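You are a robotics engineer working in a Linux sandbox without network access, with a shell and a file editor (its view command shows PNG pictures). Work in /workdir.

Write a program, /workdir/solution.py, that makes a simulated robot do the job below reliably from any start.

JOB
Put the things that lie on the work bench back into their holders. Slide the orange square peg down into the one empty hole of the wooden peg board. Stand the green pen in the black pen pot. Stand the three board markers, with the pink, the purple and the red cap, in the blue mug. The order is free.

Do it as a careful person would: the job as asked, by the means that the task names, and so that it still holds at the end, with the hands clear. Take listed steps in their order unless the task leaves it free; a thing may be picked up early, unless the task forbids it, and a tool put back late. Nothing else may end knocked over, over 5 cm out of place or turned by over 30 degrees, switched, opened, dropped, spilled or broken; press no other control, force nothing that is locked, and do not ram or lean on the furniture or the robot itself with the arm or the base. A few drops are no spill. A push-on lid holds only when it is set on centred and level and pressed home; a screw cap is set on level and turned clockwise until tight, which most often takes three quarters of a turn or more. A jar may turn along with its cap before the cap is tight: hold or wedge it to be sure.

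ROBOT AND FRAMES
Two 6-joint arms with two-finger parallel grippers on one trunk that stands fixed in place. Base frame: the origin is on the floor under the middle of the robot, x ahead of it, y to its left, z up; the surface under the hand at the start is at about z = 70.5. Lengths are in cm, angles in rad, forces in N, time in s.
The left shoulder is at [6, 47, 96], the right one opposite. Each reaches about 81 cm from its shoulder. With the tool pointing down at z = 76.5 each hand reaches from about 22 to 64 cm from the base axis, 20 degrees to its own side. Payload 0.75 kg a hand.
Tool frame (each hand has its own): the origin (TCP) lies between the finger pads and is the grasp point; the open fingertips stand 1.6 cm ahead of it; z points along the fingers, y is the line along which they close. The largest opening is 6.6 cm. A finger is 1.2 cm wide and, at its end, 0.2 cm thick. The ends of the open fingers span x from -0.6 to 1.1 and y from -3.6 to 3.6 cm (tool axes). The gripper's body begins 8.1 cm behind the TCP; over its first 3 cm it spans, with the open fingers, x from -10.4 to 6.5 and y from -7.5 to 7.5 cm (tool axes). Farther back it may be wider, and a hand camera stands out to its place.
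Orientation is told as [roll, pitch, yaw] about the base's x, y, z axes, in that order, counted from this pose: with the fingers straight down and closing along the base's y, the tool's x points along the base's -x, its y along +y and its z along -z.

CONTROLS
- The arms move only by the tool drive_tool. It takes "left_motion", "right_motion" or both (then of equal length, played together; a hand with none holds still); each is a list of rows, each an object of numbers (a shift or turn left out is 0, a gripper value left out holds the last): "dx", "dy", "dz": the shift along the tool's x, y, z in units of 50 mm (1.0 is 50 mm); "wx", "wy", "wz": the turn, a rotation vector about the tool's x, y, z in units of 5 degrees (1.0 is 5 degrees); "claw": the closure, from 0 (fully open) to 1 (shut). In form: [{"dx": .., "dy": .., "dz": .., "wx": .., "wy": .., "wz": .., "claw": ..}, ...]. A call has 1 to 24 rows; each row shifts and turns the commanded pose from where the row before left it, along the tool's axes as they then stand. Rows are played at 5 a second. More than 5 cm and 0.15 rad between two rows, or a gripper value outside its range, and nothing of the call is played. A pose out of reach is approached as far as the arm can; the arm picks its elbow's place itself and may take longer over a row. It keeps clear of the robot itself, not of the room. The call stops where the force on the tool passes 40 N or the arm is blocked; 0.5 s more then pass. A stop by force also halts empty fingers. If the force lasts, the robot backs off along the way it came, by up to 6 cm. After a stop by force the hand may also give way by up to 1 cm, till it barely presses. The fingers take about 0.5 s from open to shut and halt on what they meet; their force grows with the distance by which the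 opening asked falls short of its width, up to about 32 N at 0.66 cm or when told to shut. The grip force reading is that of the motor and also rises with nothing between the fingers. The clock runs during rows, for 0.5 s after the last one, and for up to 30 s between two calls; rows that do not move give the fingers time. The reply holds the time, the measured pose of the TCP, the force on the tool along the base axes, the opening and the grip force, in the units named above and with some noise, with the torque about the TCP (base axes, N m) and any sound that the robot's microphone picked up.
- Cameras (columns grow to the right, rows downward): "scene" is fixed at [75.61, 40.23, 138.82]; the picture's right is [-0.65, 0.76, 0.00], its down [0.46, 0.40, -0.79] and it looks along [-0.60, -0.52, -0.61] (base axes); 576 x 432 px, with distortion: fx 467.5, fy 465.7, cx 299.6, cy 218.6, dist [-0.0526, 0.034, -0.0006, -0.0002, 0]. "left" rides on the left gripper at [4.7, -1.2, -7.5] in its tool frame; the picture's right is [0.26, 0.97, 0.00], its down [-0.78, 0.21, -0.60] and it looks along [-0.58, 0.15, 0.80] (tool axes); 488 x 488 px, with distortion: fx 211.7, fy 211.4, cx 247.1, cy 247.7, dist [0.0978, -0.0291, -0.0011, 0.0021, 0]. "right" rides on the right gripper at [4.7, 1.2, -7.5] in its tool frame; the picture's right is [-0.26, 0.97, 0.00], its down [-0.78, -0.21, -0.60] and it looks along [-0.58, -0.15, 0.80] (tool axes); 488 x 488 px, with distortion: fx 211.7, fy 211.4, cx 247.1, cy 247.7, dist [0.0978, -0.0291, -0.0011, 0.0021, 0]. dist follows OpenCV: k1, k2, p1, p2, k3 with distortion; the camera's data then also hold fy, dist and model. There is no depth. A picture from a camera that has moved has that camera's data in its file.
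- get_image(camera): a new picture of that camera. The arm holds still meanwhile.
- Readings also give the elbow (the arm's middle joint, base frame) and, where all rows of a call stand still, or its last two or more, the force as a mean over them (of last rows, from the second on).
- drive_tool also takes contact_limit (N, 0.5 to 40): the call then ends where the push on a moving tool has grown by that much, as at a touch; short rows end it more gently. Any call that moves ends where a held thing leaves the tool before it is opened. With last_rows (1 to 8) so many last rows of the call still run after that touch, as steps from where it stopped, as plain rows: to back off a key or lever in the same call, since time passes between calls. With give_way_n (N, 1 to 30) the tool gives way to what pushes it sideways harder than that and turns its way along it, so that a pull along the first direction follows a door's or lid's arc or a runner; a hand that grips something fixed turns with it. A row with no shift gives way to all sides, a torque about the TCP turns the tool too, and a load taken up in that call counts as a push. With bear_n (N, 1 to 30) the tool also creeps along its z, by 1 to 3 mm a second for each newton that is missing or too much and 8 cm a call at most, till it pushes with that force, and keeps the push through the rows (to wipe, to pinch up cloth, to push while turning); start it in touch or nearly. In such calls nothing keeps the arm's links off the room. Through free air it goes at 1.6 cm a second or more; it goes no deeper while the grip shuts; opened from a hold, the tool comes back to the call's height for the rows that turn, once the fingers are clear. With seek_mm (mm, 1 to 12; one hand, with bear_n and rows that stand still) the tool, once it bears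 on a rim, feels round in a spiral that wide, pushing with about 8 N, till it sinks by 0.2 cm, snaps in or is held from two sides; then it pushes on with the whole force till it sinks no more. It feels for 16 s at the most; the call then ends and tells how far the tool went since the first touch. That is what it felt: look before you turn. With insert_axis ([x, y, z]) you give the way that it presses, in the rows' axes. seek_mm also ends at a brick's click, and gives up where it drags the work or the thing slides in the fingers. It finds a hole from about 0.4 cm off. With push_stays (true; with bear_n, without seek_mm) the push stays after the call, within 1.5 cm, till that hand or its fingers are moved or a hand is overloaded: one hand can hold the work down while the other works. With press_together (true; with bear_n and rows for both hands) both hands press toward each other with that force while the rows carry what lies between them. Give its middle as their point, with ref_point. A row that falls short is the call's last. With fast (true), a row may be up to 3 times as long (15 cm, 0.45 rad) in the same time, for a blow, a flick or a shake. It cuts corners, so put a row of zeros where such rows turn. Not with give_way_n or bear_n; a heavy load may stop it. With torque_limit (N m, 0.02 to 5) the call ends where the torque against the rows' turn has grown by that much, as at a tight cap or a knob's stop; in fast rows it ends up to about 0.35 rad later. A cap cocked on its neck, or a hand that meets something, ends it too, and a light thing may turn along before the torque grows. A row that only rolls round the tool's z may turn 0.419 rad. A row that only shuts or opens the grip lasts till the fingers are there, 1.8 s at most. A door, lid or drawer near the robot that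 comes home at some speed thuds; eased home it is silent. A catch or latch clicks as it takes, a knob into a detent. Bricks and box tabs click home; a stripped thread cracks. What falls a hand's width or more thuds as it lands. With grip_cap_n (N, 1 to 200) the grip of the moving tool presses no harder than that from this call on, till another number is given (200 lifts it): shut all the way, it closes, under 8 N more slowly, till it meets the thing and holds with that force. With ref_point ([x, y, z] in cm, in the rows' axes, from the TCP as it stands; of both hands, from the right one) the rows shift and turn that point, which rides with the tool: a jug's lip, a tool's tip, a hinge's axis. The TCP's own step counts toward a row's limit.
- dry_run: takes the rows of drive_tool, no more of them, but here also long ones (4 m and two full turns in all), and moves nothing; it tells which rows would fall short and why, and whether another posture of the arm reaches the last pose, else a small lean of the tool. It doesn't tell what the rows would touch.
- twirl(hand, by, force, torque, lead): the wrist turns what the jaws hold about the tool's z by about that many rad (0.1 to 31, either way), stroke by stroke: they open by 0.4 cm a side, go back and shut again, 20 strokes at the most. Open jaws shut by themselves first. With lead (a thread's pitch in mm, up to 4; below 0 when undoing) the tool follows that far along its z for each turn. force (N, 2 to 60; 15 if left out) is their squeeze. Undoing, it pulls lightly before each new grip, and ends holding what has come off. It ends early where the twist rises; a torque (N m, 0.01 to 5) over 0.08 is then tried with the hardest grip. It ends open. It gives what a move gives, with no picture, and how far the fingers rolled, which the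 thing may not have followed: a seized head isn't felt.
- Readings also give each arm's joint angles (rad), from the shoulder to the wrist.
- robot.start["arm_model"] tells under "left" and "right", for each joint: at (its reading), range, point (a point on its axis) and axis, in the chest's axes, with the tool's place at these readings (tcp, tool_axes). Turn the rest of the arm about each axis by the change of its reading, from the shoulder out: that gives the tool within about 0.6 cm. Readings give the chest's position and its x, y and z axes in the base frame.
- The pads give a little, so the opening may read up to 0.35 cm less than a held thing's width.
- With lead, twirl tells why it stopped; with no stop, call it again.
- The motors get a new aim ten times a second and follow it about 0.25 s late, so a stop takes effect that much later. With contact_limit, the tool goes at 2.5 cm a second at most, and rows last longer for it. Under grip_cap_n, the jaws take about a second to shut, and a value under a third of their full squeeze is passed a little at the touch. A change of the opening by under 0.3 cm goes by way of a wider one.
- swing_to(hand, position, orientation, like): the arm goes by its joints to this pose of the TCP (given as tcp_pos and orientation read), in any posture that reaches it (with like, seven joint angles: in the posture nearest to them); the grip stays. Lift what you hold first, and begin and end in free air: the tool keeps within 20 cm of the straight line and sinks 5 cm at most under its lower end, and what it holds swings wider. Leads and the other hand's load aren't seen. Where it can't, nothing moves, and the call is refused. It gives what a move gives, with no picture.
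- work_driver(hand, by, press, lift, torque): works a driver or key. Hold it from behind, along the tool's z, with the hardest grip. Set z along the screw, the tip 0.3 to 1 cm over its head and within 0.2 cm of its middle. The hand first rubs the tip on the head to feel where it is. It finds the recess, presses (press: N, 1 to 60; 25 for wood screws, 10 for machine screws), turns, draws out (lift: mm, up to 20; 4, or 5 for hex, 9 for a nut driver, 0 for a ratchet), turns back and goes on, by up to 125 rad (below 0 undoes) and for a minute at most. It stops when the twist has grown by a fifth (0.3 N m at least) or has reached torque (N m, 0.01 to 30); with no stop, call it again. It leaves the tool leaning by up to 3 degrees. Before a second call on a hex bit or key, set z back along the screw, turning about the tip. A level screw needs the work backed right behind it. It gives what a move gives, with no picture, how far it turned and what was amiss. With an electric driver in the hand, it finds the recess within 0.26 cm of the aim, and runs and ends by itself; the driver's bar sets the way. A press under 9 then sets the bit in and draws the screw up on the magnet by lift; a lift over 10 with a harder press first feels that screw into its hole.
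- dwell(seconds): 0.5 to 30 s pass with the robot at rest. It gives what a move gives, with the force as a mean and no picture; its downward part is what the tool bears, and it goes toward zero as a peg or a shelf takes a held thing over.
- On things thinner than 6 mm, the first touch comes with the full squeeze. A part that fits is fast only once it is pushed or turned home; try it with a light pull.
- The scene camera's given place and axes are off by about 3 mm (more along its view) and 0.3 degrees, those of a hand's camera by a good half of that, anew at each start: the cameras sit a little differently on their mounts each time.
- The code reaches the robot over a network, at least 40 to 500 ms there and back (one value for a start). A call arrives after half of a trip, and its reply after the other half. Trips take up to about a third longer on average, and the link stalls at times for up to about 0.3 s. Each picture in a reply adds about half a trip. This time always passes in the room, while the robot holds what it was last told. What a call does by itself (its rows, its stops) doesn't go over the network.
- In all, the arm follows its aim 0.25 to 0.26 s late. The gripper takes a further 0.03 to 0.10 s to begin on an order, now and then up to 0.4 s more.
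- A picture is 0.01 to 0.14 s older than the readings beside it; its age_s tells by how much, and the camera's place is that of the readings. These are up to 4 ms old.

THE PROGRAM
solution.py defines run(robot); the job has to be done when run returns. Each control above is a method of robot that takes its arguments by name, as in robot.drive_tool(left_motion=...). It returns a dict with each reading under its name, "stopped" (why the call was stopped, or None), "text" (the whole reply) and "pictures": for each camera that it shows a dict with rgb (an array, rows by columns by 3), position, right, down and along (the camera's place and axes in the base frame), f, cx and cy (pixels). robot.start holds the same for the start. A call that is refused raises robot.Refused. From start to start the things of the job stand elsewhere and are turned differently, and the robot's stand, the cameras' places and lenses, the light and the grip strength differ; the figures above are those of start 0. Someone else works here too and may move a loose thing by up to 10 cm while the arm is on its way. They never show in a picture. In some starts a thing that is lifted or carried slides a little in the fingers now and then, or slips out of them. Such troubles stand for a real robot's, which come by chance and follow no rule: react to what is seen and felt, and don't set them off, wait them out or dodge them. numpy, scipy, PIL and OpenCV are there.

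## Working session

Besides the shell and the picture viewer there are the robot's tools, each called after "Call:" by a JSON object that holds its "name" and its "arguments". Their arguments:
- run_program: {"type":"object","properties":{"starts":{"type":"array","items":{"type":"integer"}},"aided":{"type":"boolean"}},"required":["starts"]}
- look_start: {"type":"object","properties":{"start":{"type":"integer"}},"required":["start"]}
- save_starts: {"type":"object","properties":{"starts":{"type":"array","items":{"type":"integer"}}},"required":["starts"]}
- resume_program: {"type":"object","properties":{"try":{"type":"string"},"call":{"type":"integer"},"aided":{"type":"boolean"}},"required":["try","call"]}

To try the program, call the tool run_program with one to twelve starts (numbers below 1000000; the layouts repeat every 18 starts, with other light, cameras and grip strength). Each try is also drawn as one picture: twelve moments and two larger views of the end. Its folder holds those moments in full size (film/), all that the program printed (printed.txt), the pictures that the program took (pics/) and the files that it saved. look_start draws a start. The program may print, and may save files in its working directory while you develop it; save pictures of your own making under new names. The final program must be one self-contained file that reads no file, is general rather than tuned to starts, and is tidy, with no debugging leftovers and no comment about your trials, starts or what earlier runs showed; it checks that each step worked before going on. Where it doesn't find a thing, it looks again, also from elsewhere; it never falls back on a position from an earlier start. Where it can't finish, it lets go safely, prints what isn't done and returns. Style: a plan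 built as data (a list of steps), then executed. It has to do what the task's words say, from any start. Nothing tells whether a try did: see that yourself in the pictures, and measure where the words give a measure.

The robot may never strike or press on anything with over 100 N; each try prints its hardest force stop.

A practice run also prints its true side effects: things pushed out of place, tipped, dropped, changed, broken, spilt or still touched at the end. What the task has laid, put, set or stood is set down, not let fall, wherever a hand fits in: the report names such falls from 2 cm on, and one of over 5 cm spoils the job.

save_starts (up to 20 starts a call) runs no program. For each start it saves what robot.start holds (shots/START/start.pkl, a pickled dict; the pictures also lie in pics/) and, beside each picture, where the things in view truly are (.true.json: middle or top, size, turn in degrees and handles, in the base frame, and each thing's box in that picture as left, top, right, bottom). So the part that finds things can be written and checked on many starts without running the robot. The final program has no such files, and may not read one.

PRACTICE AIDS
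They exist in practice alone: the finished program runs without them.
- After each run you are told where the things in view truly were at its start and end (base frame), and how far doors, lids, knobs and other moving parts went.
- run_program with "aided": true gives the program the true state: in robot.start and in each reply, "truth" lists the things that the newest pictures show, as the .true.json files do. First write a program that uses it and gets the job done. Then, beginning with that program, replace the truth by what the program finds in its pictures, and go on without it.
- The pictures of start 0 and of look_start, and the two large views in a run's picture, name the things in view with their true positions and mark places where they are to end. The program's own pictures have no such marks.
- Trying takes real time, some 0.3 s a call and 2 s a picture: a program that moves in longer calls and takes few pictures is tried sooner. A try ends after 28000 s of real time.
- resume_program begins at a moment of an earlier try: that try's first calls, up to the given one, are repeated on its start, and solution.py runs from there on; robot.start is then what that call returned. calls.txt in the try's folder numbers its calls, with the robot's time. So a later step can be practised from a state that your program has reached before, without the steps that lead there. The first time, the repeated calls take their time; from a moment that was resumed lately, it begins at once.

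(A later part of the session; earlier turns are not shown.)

```bash
cd /workdir && cat src/g_job.py
```

```text
# ---------------------------------------------------------------- the job

# Poses of the left tool as (place, heading, tilt, roll); the right one's are mirrored.
PARKINGS = (((14, 26, 102), -1.2, 0.0, 0.0), ((30, 57, 102), 0.4, 0.0, 0.0))
VIEWPOINTS = (((33, 16, 95), -0.85, 0.0, 1.5), ((36, 22, 95), -0.7, 0.0, -1.4),
              ((44, 8, 97), -0.8, 0.6, -2.5), ((30, 12, 96), -0.9, 0.0, 0.3),
              ((48, 22, 98), -0.5, 0.5, 2.4), ((28, 32, 97), -0.6, 0.0, -0.4))


def posture(arm, place, heading, tilt, roll):
    turn = (about(EZ, heading * arm.side) @ about(EY, -tilt) @ FINGERS_DOWN
            @ about(EZ, roll * arm.side))
    return backward(arm.side, frame(turn, np.multiply(place, (1, arm.side, 1))))


def parking(arm, eye):
    """The joint angles, of those to wait in, at which the arm hides least of the bench from this eye."""
    bench = corners(np.arange(24, 62, 2), np.arange(-40, 41, 2), [BENCH + 2])

    def hidden(joints):
        return np.any([solid.hides(eye, bench, 1.0) for solid in arm.solids(joints)], 0).sum()

    return min((posture(arm, *place) for place in PARKINGS), key=hidden)


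def foot_in_tool(arm):
    """The lower end of the held thing, in the tool's axes."""
    return carry(inverse(arm.grip), -np.sign(arm.grip[2, 3]) * arm.load.model.length / 2 * EZ)


def is_holding(arm):
    return bool(arm.load) and arm.opening > 0.12


class Job:
    def __init__(self, robot):
        self.robot = robot
        self.arms = [Arm(robot, "left"), Arm(robot, "right")]
        self.things = {name: Thing(name, model) for name, model in (
            ("peg board", Board()), ("blue mug", Mug()), ("pen pot", Pot()),
            ("orange peg", Peg()), ("green pen", Pen()), ("pink marker", Marker("reddish", "pink")),
            ("purple marker", Marker("purple", "purple")), ("red marker", Marker("reddish", "red")))}
        self.sight = Sight(robot, self.arms, list(self.things.values()))
        self.planner = Planner(self.sight)
        eye = View(robot.start["pictures"]["scene"]).eye
        self.parking = {arm: parking(arm, eye) for arm in self.arms}
        self.headroom = {}      # for an arm that has gone down: the height at which it is clear

    # -------- getting about

    def travel(self, arm, joints):
        self.park(but=arm)
        self.go(arm, joints)

    def go(self, arm, joints):
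        self.rise(arm)
        if not arm.aim_known:
            arm.swing(arm.joints - arm.lag.mean(0))
        arm.follow(self.planner.route(arm, joints))

    def rise(self, arm):
        height = self.headroom.pop(arm, 0) - arm.pose[2, 3]
        if height > 0.5:
            arm.slide(shifted(arm.pose, height * EZ))

    def park(self, but=None):
        for arm, joints in self.parking.items():
            if arm is not but and np.abs(arm.joints - joints).max() > 0.2:
                self.go(arm, joints)

    # -------- looking

    def get_to_know_bench(self):
        for arm in self.arms:
            arm.swing(self.parking[arm])
        view = self.sight.scene_view()
        self.sight.grain = GrainMap(view)
        self.sight.update([view])
        for arm in reversed(self.arms):
            self.sight.hand_view(arm, self.robot.start["pictures"][arm.hand])
            for viewpoint in VIEWPOINTS:
                if not self.sight.is_calibrated(arm):
                    self.travel(arm, posture(arm, *viewpoint))
                    view = self.sight.hand_view(arm)
            if not self.sight.is_calibrated(arm):
                raise Trouble(f"the {arm.hand} camera does not recognise the bench")
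            self.sight.update([view, self.sight.scene_view()])

    def viewpoints(self, things):
        """Arms and joint angles to look from: first down at where the things were, then all round."""
        places = [thing.pose[:3, 3] for thing in things if thing.pose is not None]
        for place, turn in product(places, (0, 1.2)):
            for arm in sorted(self.arms, key=lambda arm: -arm.side * place[1]):
                joints = self.planner.overlook(arm, place, turn)
                if joints is not None:
                    yield arm, joints
                    break
        for arm in self.arms:
            for viewpoint in VIEWPOINTS[:4]:
                yield arm, posture(arm, *viewpoint)

    def find(self, *things):
        """Looks from more and more places till each of the things has been seen."""
        missing = set(things)

        def look(arm=None):
            self.sight.look(arm)
            missing.difference_update(thing for thing in things if thing.is_known)
            return not missing

        if look():
            return
        self.park()
        if look():
            return
        for arm, joints in self.viewpoints(list(missing)):
            with suppress(NoWay):
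                self.travel(arm, joints)
                if look(arm):
                    return
        raise Trouble("cannot find the " + " or the ".join(thing.name for thing in missing))

    # -------- taking and leaving

    def take(self, thing, reach, seats):
        """Picks up a thing that is to be left on one of the seats."""
        arm, planned_for = reach.arm, thing.pose
        self.travel(arm, arm.solve(reach.raised(reach.rise)))
        arm.open_to(reach.opening)
        self.sight.look(arm)
        if not thing.fresh or apart(thing.pose, planned_for) > 4:
            thing.not_at += (planned_for,)
            raise Trouble(f"the {thing.name} is not where it was")
        reach = self.planner.take(arm, thing, reach.grip, near=reach.pose)
        if not reach or not self.planner.leave(arm, thing, reach.grip, seats):
            raise Trouble(f"the planned grip does not suit the {thing.name}")
        self.headroom[arm] = reach.pose[2, 3] + reach.rise
        arm.slide(reach.raised(3.5))
        arm.settle(TCP, reach.raised(3.5)[:3, 3], 0.15, 0.4)
        arm.slide(reach.raised(0.5), 0.7)
        arm.settle(TCP, reach.raised(0.5)[:3, 3], 0.15, 0.25)
        # Only fingertips that touch the bench get round something as thin as the pen.
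        arm.touch_down(reach.pose[:3, 3] - max(0.85 - thing.model.radius, 0) * EZ)
        if apart(arm.pose, reach.pose) > 0.8:
            self.planner.failures.append(reach.pose)
            raise Trouble(f"the hand did not get down to the {thing.name}")
        grip = reach.grip @ inverse(reach.pose) @ arm.pose
        arm.open_to(2 * thing.model.radius + 0.2)
        arm.open_to(0, 2)
        if not -0.5 < arm.opening - 2 * thing.model.radius < 0.4:
            arm.open_to(reach.opening)
            self.planner.failures.append(reach.pose)
            raise Trouble(f"the fingers missed the {thing.name}")
        arm.load, arm.grip, thing.holder = thing, shifted(grip, -grip[1, 3] * EY), None
        self.rise(arm)

    def aim_at(self, arm, seats, near=None):
        if not is_holding(arm):
            raise Trouble(f"the {arm.load.name} slipped out")
        reach = self.planner.leave(arm, arm.load, arm.grip, seats, near=near)
        if not reach:
            raise Trouble(f"no way to put down the {arm.load.name} as it is held")
        return reach

    def bring_over(self, arm, seats_now, holder=None):
        """Carries the held thing above a seat, and looks till both are found as expected."""
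        reach = self.aim_at(arm, seats_now())
        for _ in range(5):
            self.travel(arm, arm.solve(reach.raised(reach.rise)))
            self.sight.look(arm)
            if holder and not holder.fresh:
                self.find(holder)
                holder = None
            reach = self.aim_at(arm, seats_now(), near=reach.pose)
            if apart(reach.raised(reach.rise), arm.pose) < 3:
                self.headroom[arm] = reach.pose[2, 3] + reach.rise
                return reach
        raise Trouble(f"the {arm.load.name} does not come to rest above its place")

    def lower(self, arm, reach, height):
        """Goes straight down in stages to this height above the seat; stops at what is in the way."""
        foot, start = foot_in_tool(arm), arm.pose[2, 3] - reach.pose[2, 3]
        for level in np.linspace(start, height, int(abs(start - height) / 2.5) + 2):
            goal, lag = carry(reach.raised(level), foot), arm.lag.copy()
            arm.slide(reach.raised(level), 0.8)
            if not arm.settle(foot, goal, 0.25, 0.3, 2) and norm(carry(arm.pose, foot) - goal) > 0.6:
                arm.lag = lag
                self.planner.failures.append(reach.pose)
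                raise Trouble(f"the {arm.load.name} met something on its way down")

    def let_go(self, arm, opening):
        thing = arm.load
        thing.pose = arm.pose @ inverse(arm.grip)
        arm.open_to(opening, 4)
        arm.load = None
        axis = thing.pose[:3, 2] * np.sign(thing.pose[2, 2])
        arm.slide(shifted(arm.pose, 4 * (axis if axis[2] > 0.8 else EZ)), 0.7)
        self.rise(arm)

    def lay_down(self, arm, seats=None):
        seats = seats or self.planner.seats_on_bench(arm.load)
        reach = self.bring_over(arm, lambda: seats)
        self.lower(arm, reach, 0)
        self.let_go(arm, reach.opening)

    def lower_into_cup(self, arm, cup, reach):
        self.lower(arm, reach, 0)
        self.sight.look(arm)
        foot = carry(inverse(cup.pose) @ arm.pose, foot_in_tool(arm))
        if not is_holding(arm) or norm(foot[:2]) > cup.model.inner or foot[2] > cup.model.floor + 2:
            raise Trouble(f"the {arm.load.name} did not get down into the {cup.name}")

    def lower_into_hole(self, arm, board, reach):
        depth = board.model.height - board.model.floor - 0.1
        for bias in (0 * EX, 0 * EX, *(0.13 * circle(4))):
            self.lower(arm, reach, depth + 0.8)
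            self.sight.look_closely(arm, board)
            reach = self.aim_at(arm, self.planner.seats_in(board, arm.load), near=reach.pose)
            if apart(reach.raised(depth + 0.8), arm.pose) > 2:
                raise Trouble(f"the {board.name} is not where it was")
            foot = foot_in_tool(arm)
            mouth = carry(reach.raised(depth), foot) + bias
            arm.slide(reach.raised(depth + 0.6), 0.3)
            arm.settle(foot, mouth + 0.25 * EZ, 0.05, 0.1, 8)
            for level in (-0.1, -0.45, -0.9):
                arm.nudge(foot, mouth + level * EZ, free=False)
            if carry(arm.pose, foot)[2] < mouth[2] - 0.55:
                for level in (-1.5, -2.1, -depth):
                    arm.nudge(foot, mouth + level * EZ, free=False)
                if carry(arm.pose, foot)[2] < mouth[2] - depth + 0.5:
                    return
        raise Trouble(f"the {arm.load.name} does not go into the hole")

    def insert(self, arm, holder):
        """Sets the held thing into the holder; where it does not get down, rises and aims anew."""
        thing = arm.load
        lower = self.lower_into_hole if thing.model.square else self.lower_into_cup
        for tries_left in (2, 1, 0):
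            reach = self.bring_over(arm, lambda: self.planner.seats_in(holder, thing), holder)
            try:
                lower(arm, holder, reach)
                break
            except Trouble:
                if not tries_left or not is_holding(arm):
                    raise
        self.let_go(arm, reach.opening)
        thing.holder = holder
        self.sight.look(arm)

    def shift_over(self, thing, holder):
        """Lays a thing that no hand can bring straight to its holder where one can."""
        seats = self.planner.seats_on_the_way(thing, holder)
        grips = thing.model.grips + [(1, thing.model.length / 2 - 0.5, 0.0)]
        reach = self.planner.transfer(thing, seats, grips)
        if reach:
            self.take(thing, reach, seats)
            self.lay_down(reach.arm, seats)
            self.park()

    def put(self, thing, holder):
        for bound in (8, 12, np.inf):
            self.find(thing, holder)
            if thing.holder is holder:
                return
            seats = self.planner.seats_in(holder, thing)
            reach = self.planner.transfer(thing, seats, thing.model.grips, bound)
            if reach:
                self.take(thing, reach, seats)
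                self.insert(reach.arm, holder)
                if thing.holder is not holder:
                    raise Trouble(f"the {thing.name} did not stay in the {holder.name}")
                return
            if bound < np.inf:
                self.shift_over(thing, holder)
        raise Trouble(f"no hand can bring the {thing.name} to the {holder.name}")

    def review(self):
        """With the hands clear, looks at all that has been put into a holder."""
        self.park()
        self.find(*(thing for thing in self.things.values() if thing.holder))

    # -------- when something goes wrong

    def set_down(self, arm):
        """Lowers the held thing where it is, till it rests on something, and lets go."""
        self.headroom[arm] = arm.pose[2, 3]
        for _ in range(30):
            goal = shifted(arm.pose, -EZ)
            room = min(lowest(goal, fingers(arm.opening) + arm.body),
                       lowest(goal @ inverse(arm.grip), arm.load.model.solids)) - BENCH
            if room < -0.5 or not arm.settle(TCP, goal[:3, 3], 0.6, 0.5, 2):
                break
        self.let_go(arm, 2 * arm.load.model.radius + 1.2)

    def free_hands(self):
        """Puts down what a hand still holds and gets both hands clear."""
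        for arm in self.arms:
            for remedy in (self.rise, self.lay_down, self.lay_down, self.set_down, None):
                if arm.load and not is_holding(arm):
                    arm.load.pose, arm.load = None, None
                if remedy and (arm.load or arm in self.headroom):
                    with suppress(Trouble, self.robot.Refused):
                        remedy(arm)

    def attempt(self, action, *arguments):
        """Carries out an action; tells whether it went through. The hands are empty after it."""
        try:
            action(*arguments)
            return True
        except (Trouble, self.robot.Refused) as trouble:
            print(f"trouble: {trouble}")
            self.free_hands()
            return False


@dataclass
class Step:
    thing: str
    holder: str

    def __str__(self):
        return f"{self.thing} into the {self.holder}"


PLAN = [
    Step("orange peg", "peg board"),
    Step("pink marker", "blue mug"),
    Step("purple marker", "blue mug"),
    Step("red marker", "blue mug"),
    Step("green pen", "pen pot"),
]
ROUNDS, TRIES = 4, 2


def run(robot):
    job = Job(robot)
    things = job.things

    def open_steps():
        return [step for step in PLAN if things[step.thing].holder is not things[step.holder]]

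    if any(job.attempt(job.get_to_know_bench) for _ in range(TRIES)):
        for _ in range(ROUNDS):
            for step in open_steps():
                any(job.attempt(job.put, things[step.thing], things[step.holder]) for _ in range(TRIES))
            job.attempt(job.review)
            if not open_steps():
                break
    any(job.attempt(job.park) for _ in range(TRIES))
    for step in PLAN:
        print("NOT done:" if step in open_steps() else "done:", step)
```

```bash
cd /workdir && cat src/a_geometry.py src/b_pictures.py
```

```text
"""Put a peg, a pen and three markers that lie on a work bench back into their holders.

All poses are 4 x 4 matrices, in cm, in the frame in which the scene camera sees the bench.
The hands are tied to that frame by matching the bench's grain between their cameras and the
scene camera. Things are found by fitting models of them to the pictures.
"""
from contextlib import suppress
from dataclasses import dataclass
from functools import cached_property
from itertools import product

import cv2
import numpy as np
from scipy.ndimage import maximum_filter1d, median_filter, minimum_filter1d
from scipy.optimize import least_squares
from scipy.spatial import ConvexHull
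from scipy.spatial.transform import Rotation

BENCH = 70.5
EX, EY, EZ = np.eye(3)


class Trouble(Exception):
    """A step did not work out; the text tells how."""


class NoWay(Trouble):
    """An arm cannot get somewhere without touching something."""


# ---------------------------------------------------------------- geometry

def norm(vectors):
    return np.linalg.norm(vectors, axis=-1)


def unit(vectors):
    return vectors / np.maximum(norm(vectors), 1e-9)[..., None]


def ramp(value, low, high):
    return np.clip((value - low) / (high - low), 0, 1)


def frame(rotation=None, origin=(0, 0, 0)):
    """A pose, or a stack of them."""
    rotation, origin = np.eye(3) if rotation is None else rotation, np.asarray(origin)
    pose = np.zeros(np.broadcast_shapes(rotation.shape[:-2], origin.shape[:-1]) + (4, 4))
    pose[..., :3, :3], pose[..., :3, 3], pose[..., 3, 3] = rotation, origin, 1
    return pose


def inverse(pose):
    return np.linalg.inv(pose)


def carry(pose, points):
    """Points given in a pose's own axes, in the outer ones."""
    points = np.asarray(points, float)
    origin = pose[..., :3, 3] if points.ndim == 1 else pose[..., None, :3, 3]
    return points @ np.swapaxes(pose[..., :3, :3], -1, -2) + origin


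def shifted(pose, by):
    return frame(pose[..., :3, :3], pose[..., :3, 3] + by)


def spin(vectors):
    turns = Rotation.from_rotvec(np.reshape(vectors, (-1, 3))).as_matrix()
    return turns.reshape(np.shape(vectors) + (3,))


def spin_of(rotations):
    return Rotation.from_matrix(rotations).as_rotvec()


def about(axis, angles):
    return spin(np.multiply.outer(angles, axis))


def twist(six):
    return frame(spin(six[3:]), six[:3])


def difference(pose, other):
    """The shift and the turn that lead from the other pose to this one."""
    turn = spin_of(pose[..., :3, :3] @ np.swapaxes(other[..., :3, :3], -1, -2))
    return np.concatenate([pose[..., :3, 3] - other[..., :3, 3], turn], -1)


def apart(pose, other):
    """How far two poses differ at points a hand's width from their origins."""
    change = difference(pose, other)
    return norm(change[..., :3]) + 8 * norm(change[..., 3:])


def circle(count):
    angles = np.arange(count) * 2 * np.pi / count
    return np.stack([np.cos(angles), np.sin(angles), np.zeros(count)], -1)


def corners(xs, ys, zs):
    return np.array(list(product(xs, ys, zs)), float)


def drum(radius, heights, sides=12):
    return np.vstack([circle(sides) * radius + height * EZ for height in heights])


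def balls(centres, radius):
    return np.c_[centres, np.full(len(centres), radius)]


def segment_gap(spheres, starts, ends):
    """For each segment, its distance from the nearest of the spheres."""
    along, offsets = (ends - starts)[:, None], spheres[:, :3] - starts[:, None]
    share = np.clip((offsets * along).sum(-1) / (along * along).sum(-1), 0, 1)
    return (norm(offsets - share[..., None] * along) - spheres[:, 3]).min(-1, initial=np.inf)


@dataclass
class Solid:
    """A convex body: its corners and the planes of its faces."""
    points: np.ndarray
    planes: np.ndarray

    @classmethod
    def around(cls, points):
        return cls(points, np.unique(ConvexHull(points).equations.round(4), axis=0))

    def at(self, pose):
        return type(self)(carry(pose, self.points), self.planes @ inverse(pose))

    def gap(self, points):
        return (points @ self.planes[:, :3].T + self.planes[:, 3]).max(-1)

    @cached_property
    def ball(self):
        middle = self.points.mean(0)
        return middle, norm(self.points - middle).max() + 1

    def is_within(self, eye, direction, angle):
        """Whether the body may reach into this cone of sight."""
        offset, radius = self.ball[0] - eye, self.ball[1]
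        distance = np.sqrt(offset @ offset)
        return distance < radius or (np.arccos(0.9999 * offset @ direction / distance)
                                     < angle + np.arcsin(radius / distance))

    def hides(self, eye, points, grow):
        """Which of the points lie behind the body or in it, with the body grown a little."""
        start = self.planes[:, :3] @ eye + self.planes[:, 3] - grow
        rate = (points - eye) @ self.planes[:, :3].T
        meet = -start / np.where(np.abs(rate) < 1e-9, 1e-9, rate)
        enter = np.where(rate <= -1e-9, meet, 0).max(-1)
        leave = np.where(rate > -1e-9, meet, 1).min(-1)
        return np.maximum(enter, 0) < np.minimum(leave, 1)


class Beaker(Solid):
    """An upright drum that is open at the top, so that what stands in it shows through there."""

    def hides(self, eye, points, grow):
        rim = self.points[len(self.points) // 2:]
        mouth = rim.mean(0)
        radius = norm(rim[0] - mouth) - 0.4
        share = (eye[2] - mouth[2]) / np.maximum(eye[2] - points[:, 2:], 1e-3)
        through = (norm(eye + share * (points - eye) - mouth) < radius - grow) & (eye[2] > mouth[2])
        inside = norm((points - mouth)[:, :2]) < radius + 0.3
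        return super().hides(eye, points, grow) & ~(through & inside)


# ---------------------------------------------------------------- pictures

# Hues as (log red/green, log green/blue), counted from the hue of the bench's wood.
HUES = {"pink": (0.36, -0.55), "red": (0.55, -0.3), "purple": (-0.36, -0.9),
        "green": (-0.75, 0.0), "orange": (0.17, 0.45), "beige": (-0.26, -0.07),
        "grey": (-0.41, -0.41)}
LAYERS = list(HUES) + ["reddish", "blue", "white", "dark", "shade"]
COLOURLESS = [LAYERS.index("white"), LAYERS.index("dark")]


def blur(image, sigma):
    return cv2.GaussianBlur(image, (0, 0), sigma)


class View:
    """A picture, its camera's pose and the parts of the robot that block the sight."""

    def __init__(self, picture, screens=(), slack=0.0, good_up_to=np.inf):
        self.rgb = picture["rgb"].astype(np.float32)
        u, _, v = np.linalg.svd(np.array([picture[k] for k in ("right", "down", "along")]).T)
        self.pose = frame(u @ v, picture["position"])
        self.focal = np.array([picture["f"], picture.get("fy", picture["f"])])
        self.centre = np.array([picture["cx"], picture["cy"]])
        self.dist = np.array(picture.get("dist", np.zeros(5)), float)
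        self.size = np.array(self.rgb.shape[1::-1])
        self.screens = list(screens)
        self.slack, self.range = slack, good_up_to
        self.wood_hue = None

    @property
    def eye(self):
        return self.pose[:3, 3]

    def slack_at(self, point):
        """How far beside its true place the picture may show this point."""
        return self.slack * max(norm(point - self.eye) / self.range, 1) ** 2

    def project(self, points):
        local = (points - self.eye) @ self.pose[:3, :3]
        depth = np.maximum(local[..., 2], 1e-3)
        x, y = np.clip(local[..., 0] / depth, -2, 2), np.clip(local[..., 1] / depth, -2, 2)
        k1, k2, p1, p2, k3 = self.dist
        r2 = x * x + y * y
        bounded = np.minimum(r2, 2.6)
        gain = 1 + bounded * (k1 + bounded * (k2 + bounded * k3))
        return np.stack([x * gain + 2 * p1 * x * y + p2 * (r2 + 2 * x * x),
                         y * gain + 2 * p2 * x * y + p1 * (r2 + 2 * y * y)],
                        -1) * self.focal + self.centre

    def rays(self, pixels):
        matrix = np.array([[self.focal[0], 0, self.centre[0]],
                           [0, self.focal[1], self.centre[1]], [0, 0, 1]])
        flat = cv2.undistortPoints(pixels.reshape(-1, 1, 2).astype(float), matrix, self.dist)[:, 0]
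        return unit(np.c_[flat, np.ones(len(flat))]) @ self.pose[:3, :3].T

    def on_level(self, pixels, height):
        rays = self.rays(pixels)
        return self.eye + rays * ((height - self.eye[2]) / np.minimum(rays[:, 2:], -0.05))

    def within(self, pixels, border=2):
        return ((pixels > border) & (pixels < self.size - 1 - border)).all(-1)

    def sees(self, points, others=(), margin=0.0):
        seen = self.within(self.project(points)) & ((points - self.eye) @ self.pose[:3, 2] > 1)
        if seen.any():
            sights = unit(points[seen] - self.eye)
            middle = unit(sights.mean(0))
            spread = np.arccos(np.clip(sights @ middle, -1, 1)).max()
            for solid, grow in (*product(self.screens, [2 * self.slack]), *product(others, [0.1])):
                if solid.is_within(self.eye, middle, spread):
                    seen &= ~solid.hides(self.eye, points, grow + margin)
        return seen

    def tones(self, sigma):
        logs = np.log(blur(self.rgb, sigma) + 6)
        return (logs[..., 0] - logs[..., 1], logs[..., 1] - logs[..., 2],
                (logs[..., 0] + logs[..., 1]) / 2)

    @cached_property
    def open_area(self):
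        grid = np.stack(np.meshgrid(*(np.arange(3, n - 3, 6) for n in self.size)), -1)
        seen = self.sees(self.on_level(grid, BENCH), margin=0.3).reshape(grid.shape[:2])
        return cv2.resize(seen.astype(np.float32), tuple(self.size)) > 0.99

    @cached_property
    def wood(self):
        """Where the picture shows the bench's wood."""
        a, b, light = self.tones(1.0)
        brown = (a > 0.2) & (b > 0.15) & (a < 0.9) & (b < 0.9) & (light > 3.5) & self.open_area
        if brown.sum() < 500:
            return np.zeros(a.shape, bool)
        a, b = a / np.median(a[brown]), b / np.median(b[brown])
        mask = (a > 0.5) & (a < 1.6) & (b > 0.35) & (b < 1.65) & self.open_area
        mask = cv2.morphologyEx(mask.astype(np.uint8), cv2.MORPH_CLOSE, np.ones((3, 3)))
        return cv2.erode(mask, np.ones((5, 5)), borderValue=0) > 0

    def hue_of_wood(self):
        a, b, _ = self.tones(1.0)
        return np.array([np.median(a[self.wood]), np.median(b[self.wood])])

    def of_wood_nearby(self, image):
        """The value that the image has on the wood around each pixel."""
        weight = self.wood.astype(np.float32)
        usual = np.median(image[self.wood] if self.wood.any() else image)
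        total, weight = (cv2.resize(v, None, fx=1 / 8, fy=1 / 8, interpolation=cv2.INTER_AREA)
                         for v in (image * weight, weight))
        wide = (blur(total, 4) + 0.02 * usual) / (blur(weight, 4) + 0.02)
        filled = (total + 0.1 * wide) / (weight + 0.1)
        return cv2.resize(blur(median_filter(filled, 11), 1), tuple(self.size))

    @cached_property
    def layers(self):
        """For each name in LAYERS, how much each pixel looks like it."""
        a, b, light = self.tones(0.6)
        hue = self.hue_of_wood() if self.wood_hue is None else self.wood_hue
        a, b = a - np.float32(hue[0]), b - np.float32(hue[1])
        glare_a, glare_b = (np.clip(self.of_wood_nearby(v), -0.2, 0.2) for v in (a, b))
        light = light - self.of_wood_nearby(light)
        x, y = a - glare_a, b - glare_b
        found = {}
        for name, (p, q) in HUES.items():
            if name not in ("orange", "beige"):
                p, q = p - glare_a, q - glare_b
            size = np.hypot(p, q)
            along, across = (x * p + y * q) / size ** 2, (x * q - y * p) / size
            width = 0.08 + 0.15 * size * np.clip(along, 0, 2)
            found[name] = ramp(along, 0.15, 0.85) * np.exp(-(across / width) ** 4)
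            if name in ("grey", "beige"):
                found[name] *= ramp(along, 1.8, 1.4)
        found["purple"] *= ramp(b, -0.45, -0.7)
        found["blue"] = ramp(b, -0.42, -0.65) * ramp(a, 0.1, -0.1)
        found["reddish"] = ramp(x - y, 0.2, 0.6) * ramp(a, -0.2, 0.0)
        found["beige"] *= ramp(light, -0.9, -0.4)
        found["white"] = found["grey"] * ramp(light, -0.7, -0.1)
        found["dark"] = (ramp(light, -0.05, -0.65) * ramp(x + y, 0.05, -0.25)
                         * ramp(np.maximum(-a - b, 2.5 * np.abs(a - b)), 1.3, 1.0))
        found["shade"] = ramp(light, 0.3, -0.5)
        return np.stack([found[name] for name in LAYERS]).astype(np.float32)

    def read(self, pixels, layer=None):
        """The values of layers, or else the colours, at a table of pixels."""
        pixels = np.clip(pixels, 0, self.size - 1).astype(np.float32)
        if layer is None:
            return cv2.remap(self.rgb, pixels, None, cv2.INTER_LINEAR)
        pixels[..., 1] += layer * self.size[1]
        return cv2.remap(self.layers.reshape(-1, self.size[0]), pixels, None, cv2.INTER_LINEAR)


class GrainMap:
    """The bench's grain seen from above; tells where a hand's camera truly is."""

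    CELL, CORNER, SHAPE, SCALES = 0.15, np.array([12.0, -57.0]), (440, 760), (0.45, 0.18)

    def __init__(self, view):
        cells = np.stack(np.indices(self.SHAPE), -1) * self.CELL + self.CORNER
        self.grid = np.dstack([cells, np.full(self.SHAPE, BENCH)]).astype(np.float32)
        light, valid = self.flatten(view)
        self.bare = valid
        self.levels = []
        for scale in self.SCALES:
            grain, weight = self.band(light, valid, scale)
            self.levels.append(np.dstack([grain, *np.gradient(grain, self.CELL),
                                          cv2.erode(weight, np.ones((3, 3)))]))

    def flatten(self, view):
        offset = self.grid - view.eye
        distance = norm(offset)
        u, v = np.moveaxis(view.project(self.grid).astype(np.float32), -1, 0)
        light = np.where(self.CELL * view.focal[0] / distance > 1.8,
                         cv2.remap(view.tones(1.2)[2], u, v, cv2.INTER_LINEAR),
                         cv2.remap(view.tones(0.3)[2], u, v, cv2.INTER_LINEAR))
        valid = cv2.remap(view.wood.astype(np.uint8), u, v, cv2.INTER_NEAREST) > 0
        valid &= offset @ view.pose[:3, 2] > 0.4 * distance
        valid &= distance ** 2 < 0.55 * (view.eye[2] - BENCH) * view.focal[0]
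        return light, valid

    def band(self, light, valid, scale):
        weight, sigma = valid.astype(np.float32), scale / self.CELL

        def mean(image, width):
            return blur(image * weight, width) / (blur(weight, width) + 1e-4)

        grain = mean(light, sigma) - mean(light, 3 * sigma)
        weight = weight * (blur(weight, sigma) > 0.85)
        return grain * weight / (np.sqrt(mean(grain ** 2, 8 * sigma)) + 0.008), weight

    def look_up(self, level, x, y):
        u, v = ((np.atleast_2d(c) - o) / self.CELL for c, o in zip((y, x), self.CORNER[::-1]))
        return cv2.remap(self.levels[level], u.astype(np.float32), v.astype(np.float32),
                         cv2.INTER_LINEAR).reshape(x.shape + (4,))

    def samples(self, view, flat, level, count):
        grain, weight = self.band(*flat, self.SCALES[level])
        chosen = np.random.default_rng(0).permutation(np.flatnonzero(weight))[:count]
        return carry(inverse(view.pose), self.grid.reshape(-1, 3)[chosen]), grain.ravel()[chosen]

    def align(self, level, rays, grain, pose, guess, rounds):
        """Gives the pose, how well the grain matches, on how many samples, and the pose's weight."""
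        prior = np.diag([10.0] * 3 + [1000.0] * 3)
        for _ in range(rounds):
            reach = rays @ pose[:3, :3].T
            reach *= (BENCH - pose[2, 3]) / np.minimum(reach[:, 2:], -1e-3)
            known = self.look_up(level, *(reach + pose[:3, 3]).T[:2])
            used, miss = known[:, 3] > 0.99, grain - known[:, 0]
            slope = np.c_[known[:, 1:3], -(known[:, 1:3] * reach[:, :2]).sum(1) / reach[:, 2]]
            jacobian = np.c_[slope, np.cross(reach, slope)]
            weighted = jacobian.T * (used / (1 + miss ** 2))
            weight = weighted @ jacobian
            pull = weighted @ miss + prior @ difference(guess, pose)
            step = 1.5 * np.linalg.solve(weight + prior, pull)
            pose = frame(spin(step[3:]) @ pose[:3, :3], pose[:3, 3] + step[:3])
        a, b = grain[used], known[used, 0]
        return pose, a @ b / np.sqrt((a @ a) * (b @ b) + 1e-9), used.sum(), weight

    def locate(self, view, span):
        """The camera's pose and its weight, sought within span degrees of the view's; or None."""
        guess = view.pose
        flat = self.flatten(view)
        rays, grain = self.samples(view, flat, 0, 3000)
        if len(grain) < 1500:
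            return None
        tilts = np.radians(np.arange(-span, span + 1))
        turns = spin(corners(tilts, tilts, tilts[::2]))
        reach = np.einsum("kij,nj->ikn", turns, rays[:700] @ guess[:3, :3].T, optimize=True)
        reach *= (BENCH - guess[2, 3]) / np.minimum(reach[2], -1e-3)
        known = self.look_up(0, reach[0] + guess[0, 3], reach[1] + guess[1, 3])[..., 0]
        scores = known @ grain[:700] / np.sqrt((known ** 2).sum(1) + 30)
        tries = [self.align(0, rays, grain, frame(turns[i] @ guess[:3, :3], guess[:3, 3]), guess, 12)
                 for i in np.argsort(-scores)[:span]]
        view.pose = max(tries, key=lambda found: found[1] * np.sqrt(found[2]))[0]
        rays, grain = self.samples(view, self.flatten(view), 1, 20000)
        pose, match, count, weight = view.pose, 0, 0, None
        if len(grain) > 1500:
            pose, match, count, weight = self.align(1, rays, grain, view.pose, guess, 15)
        view.pose = guess
        return (pose, weight) if match > 0.6 and count > 2500 else None

    def is_bare(self, points):
        """The share of these points that lie over plain bench."""
        cells = ((points[:, :2] - self.CORNER) / self.CELL).astype(int)
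        cells = np.clip(cells, 0, np.array(self.SHAPE) - 1)
        return self.bare[cells[:, 0], cells[:, 1]].mean()
```

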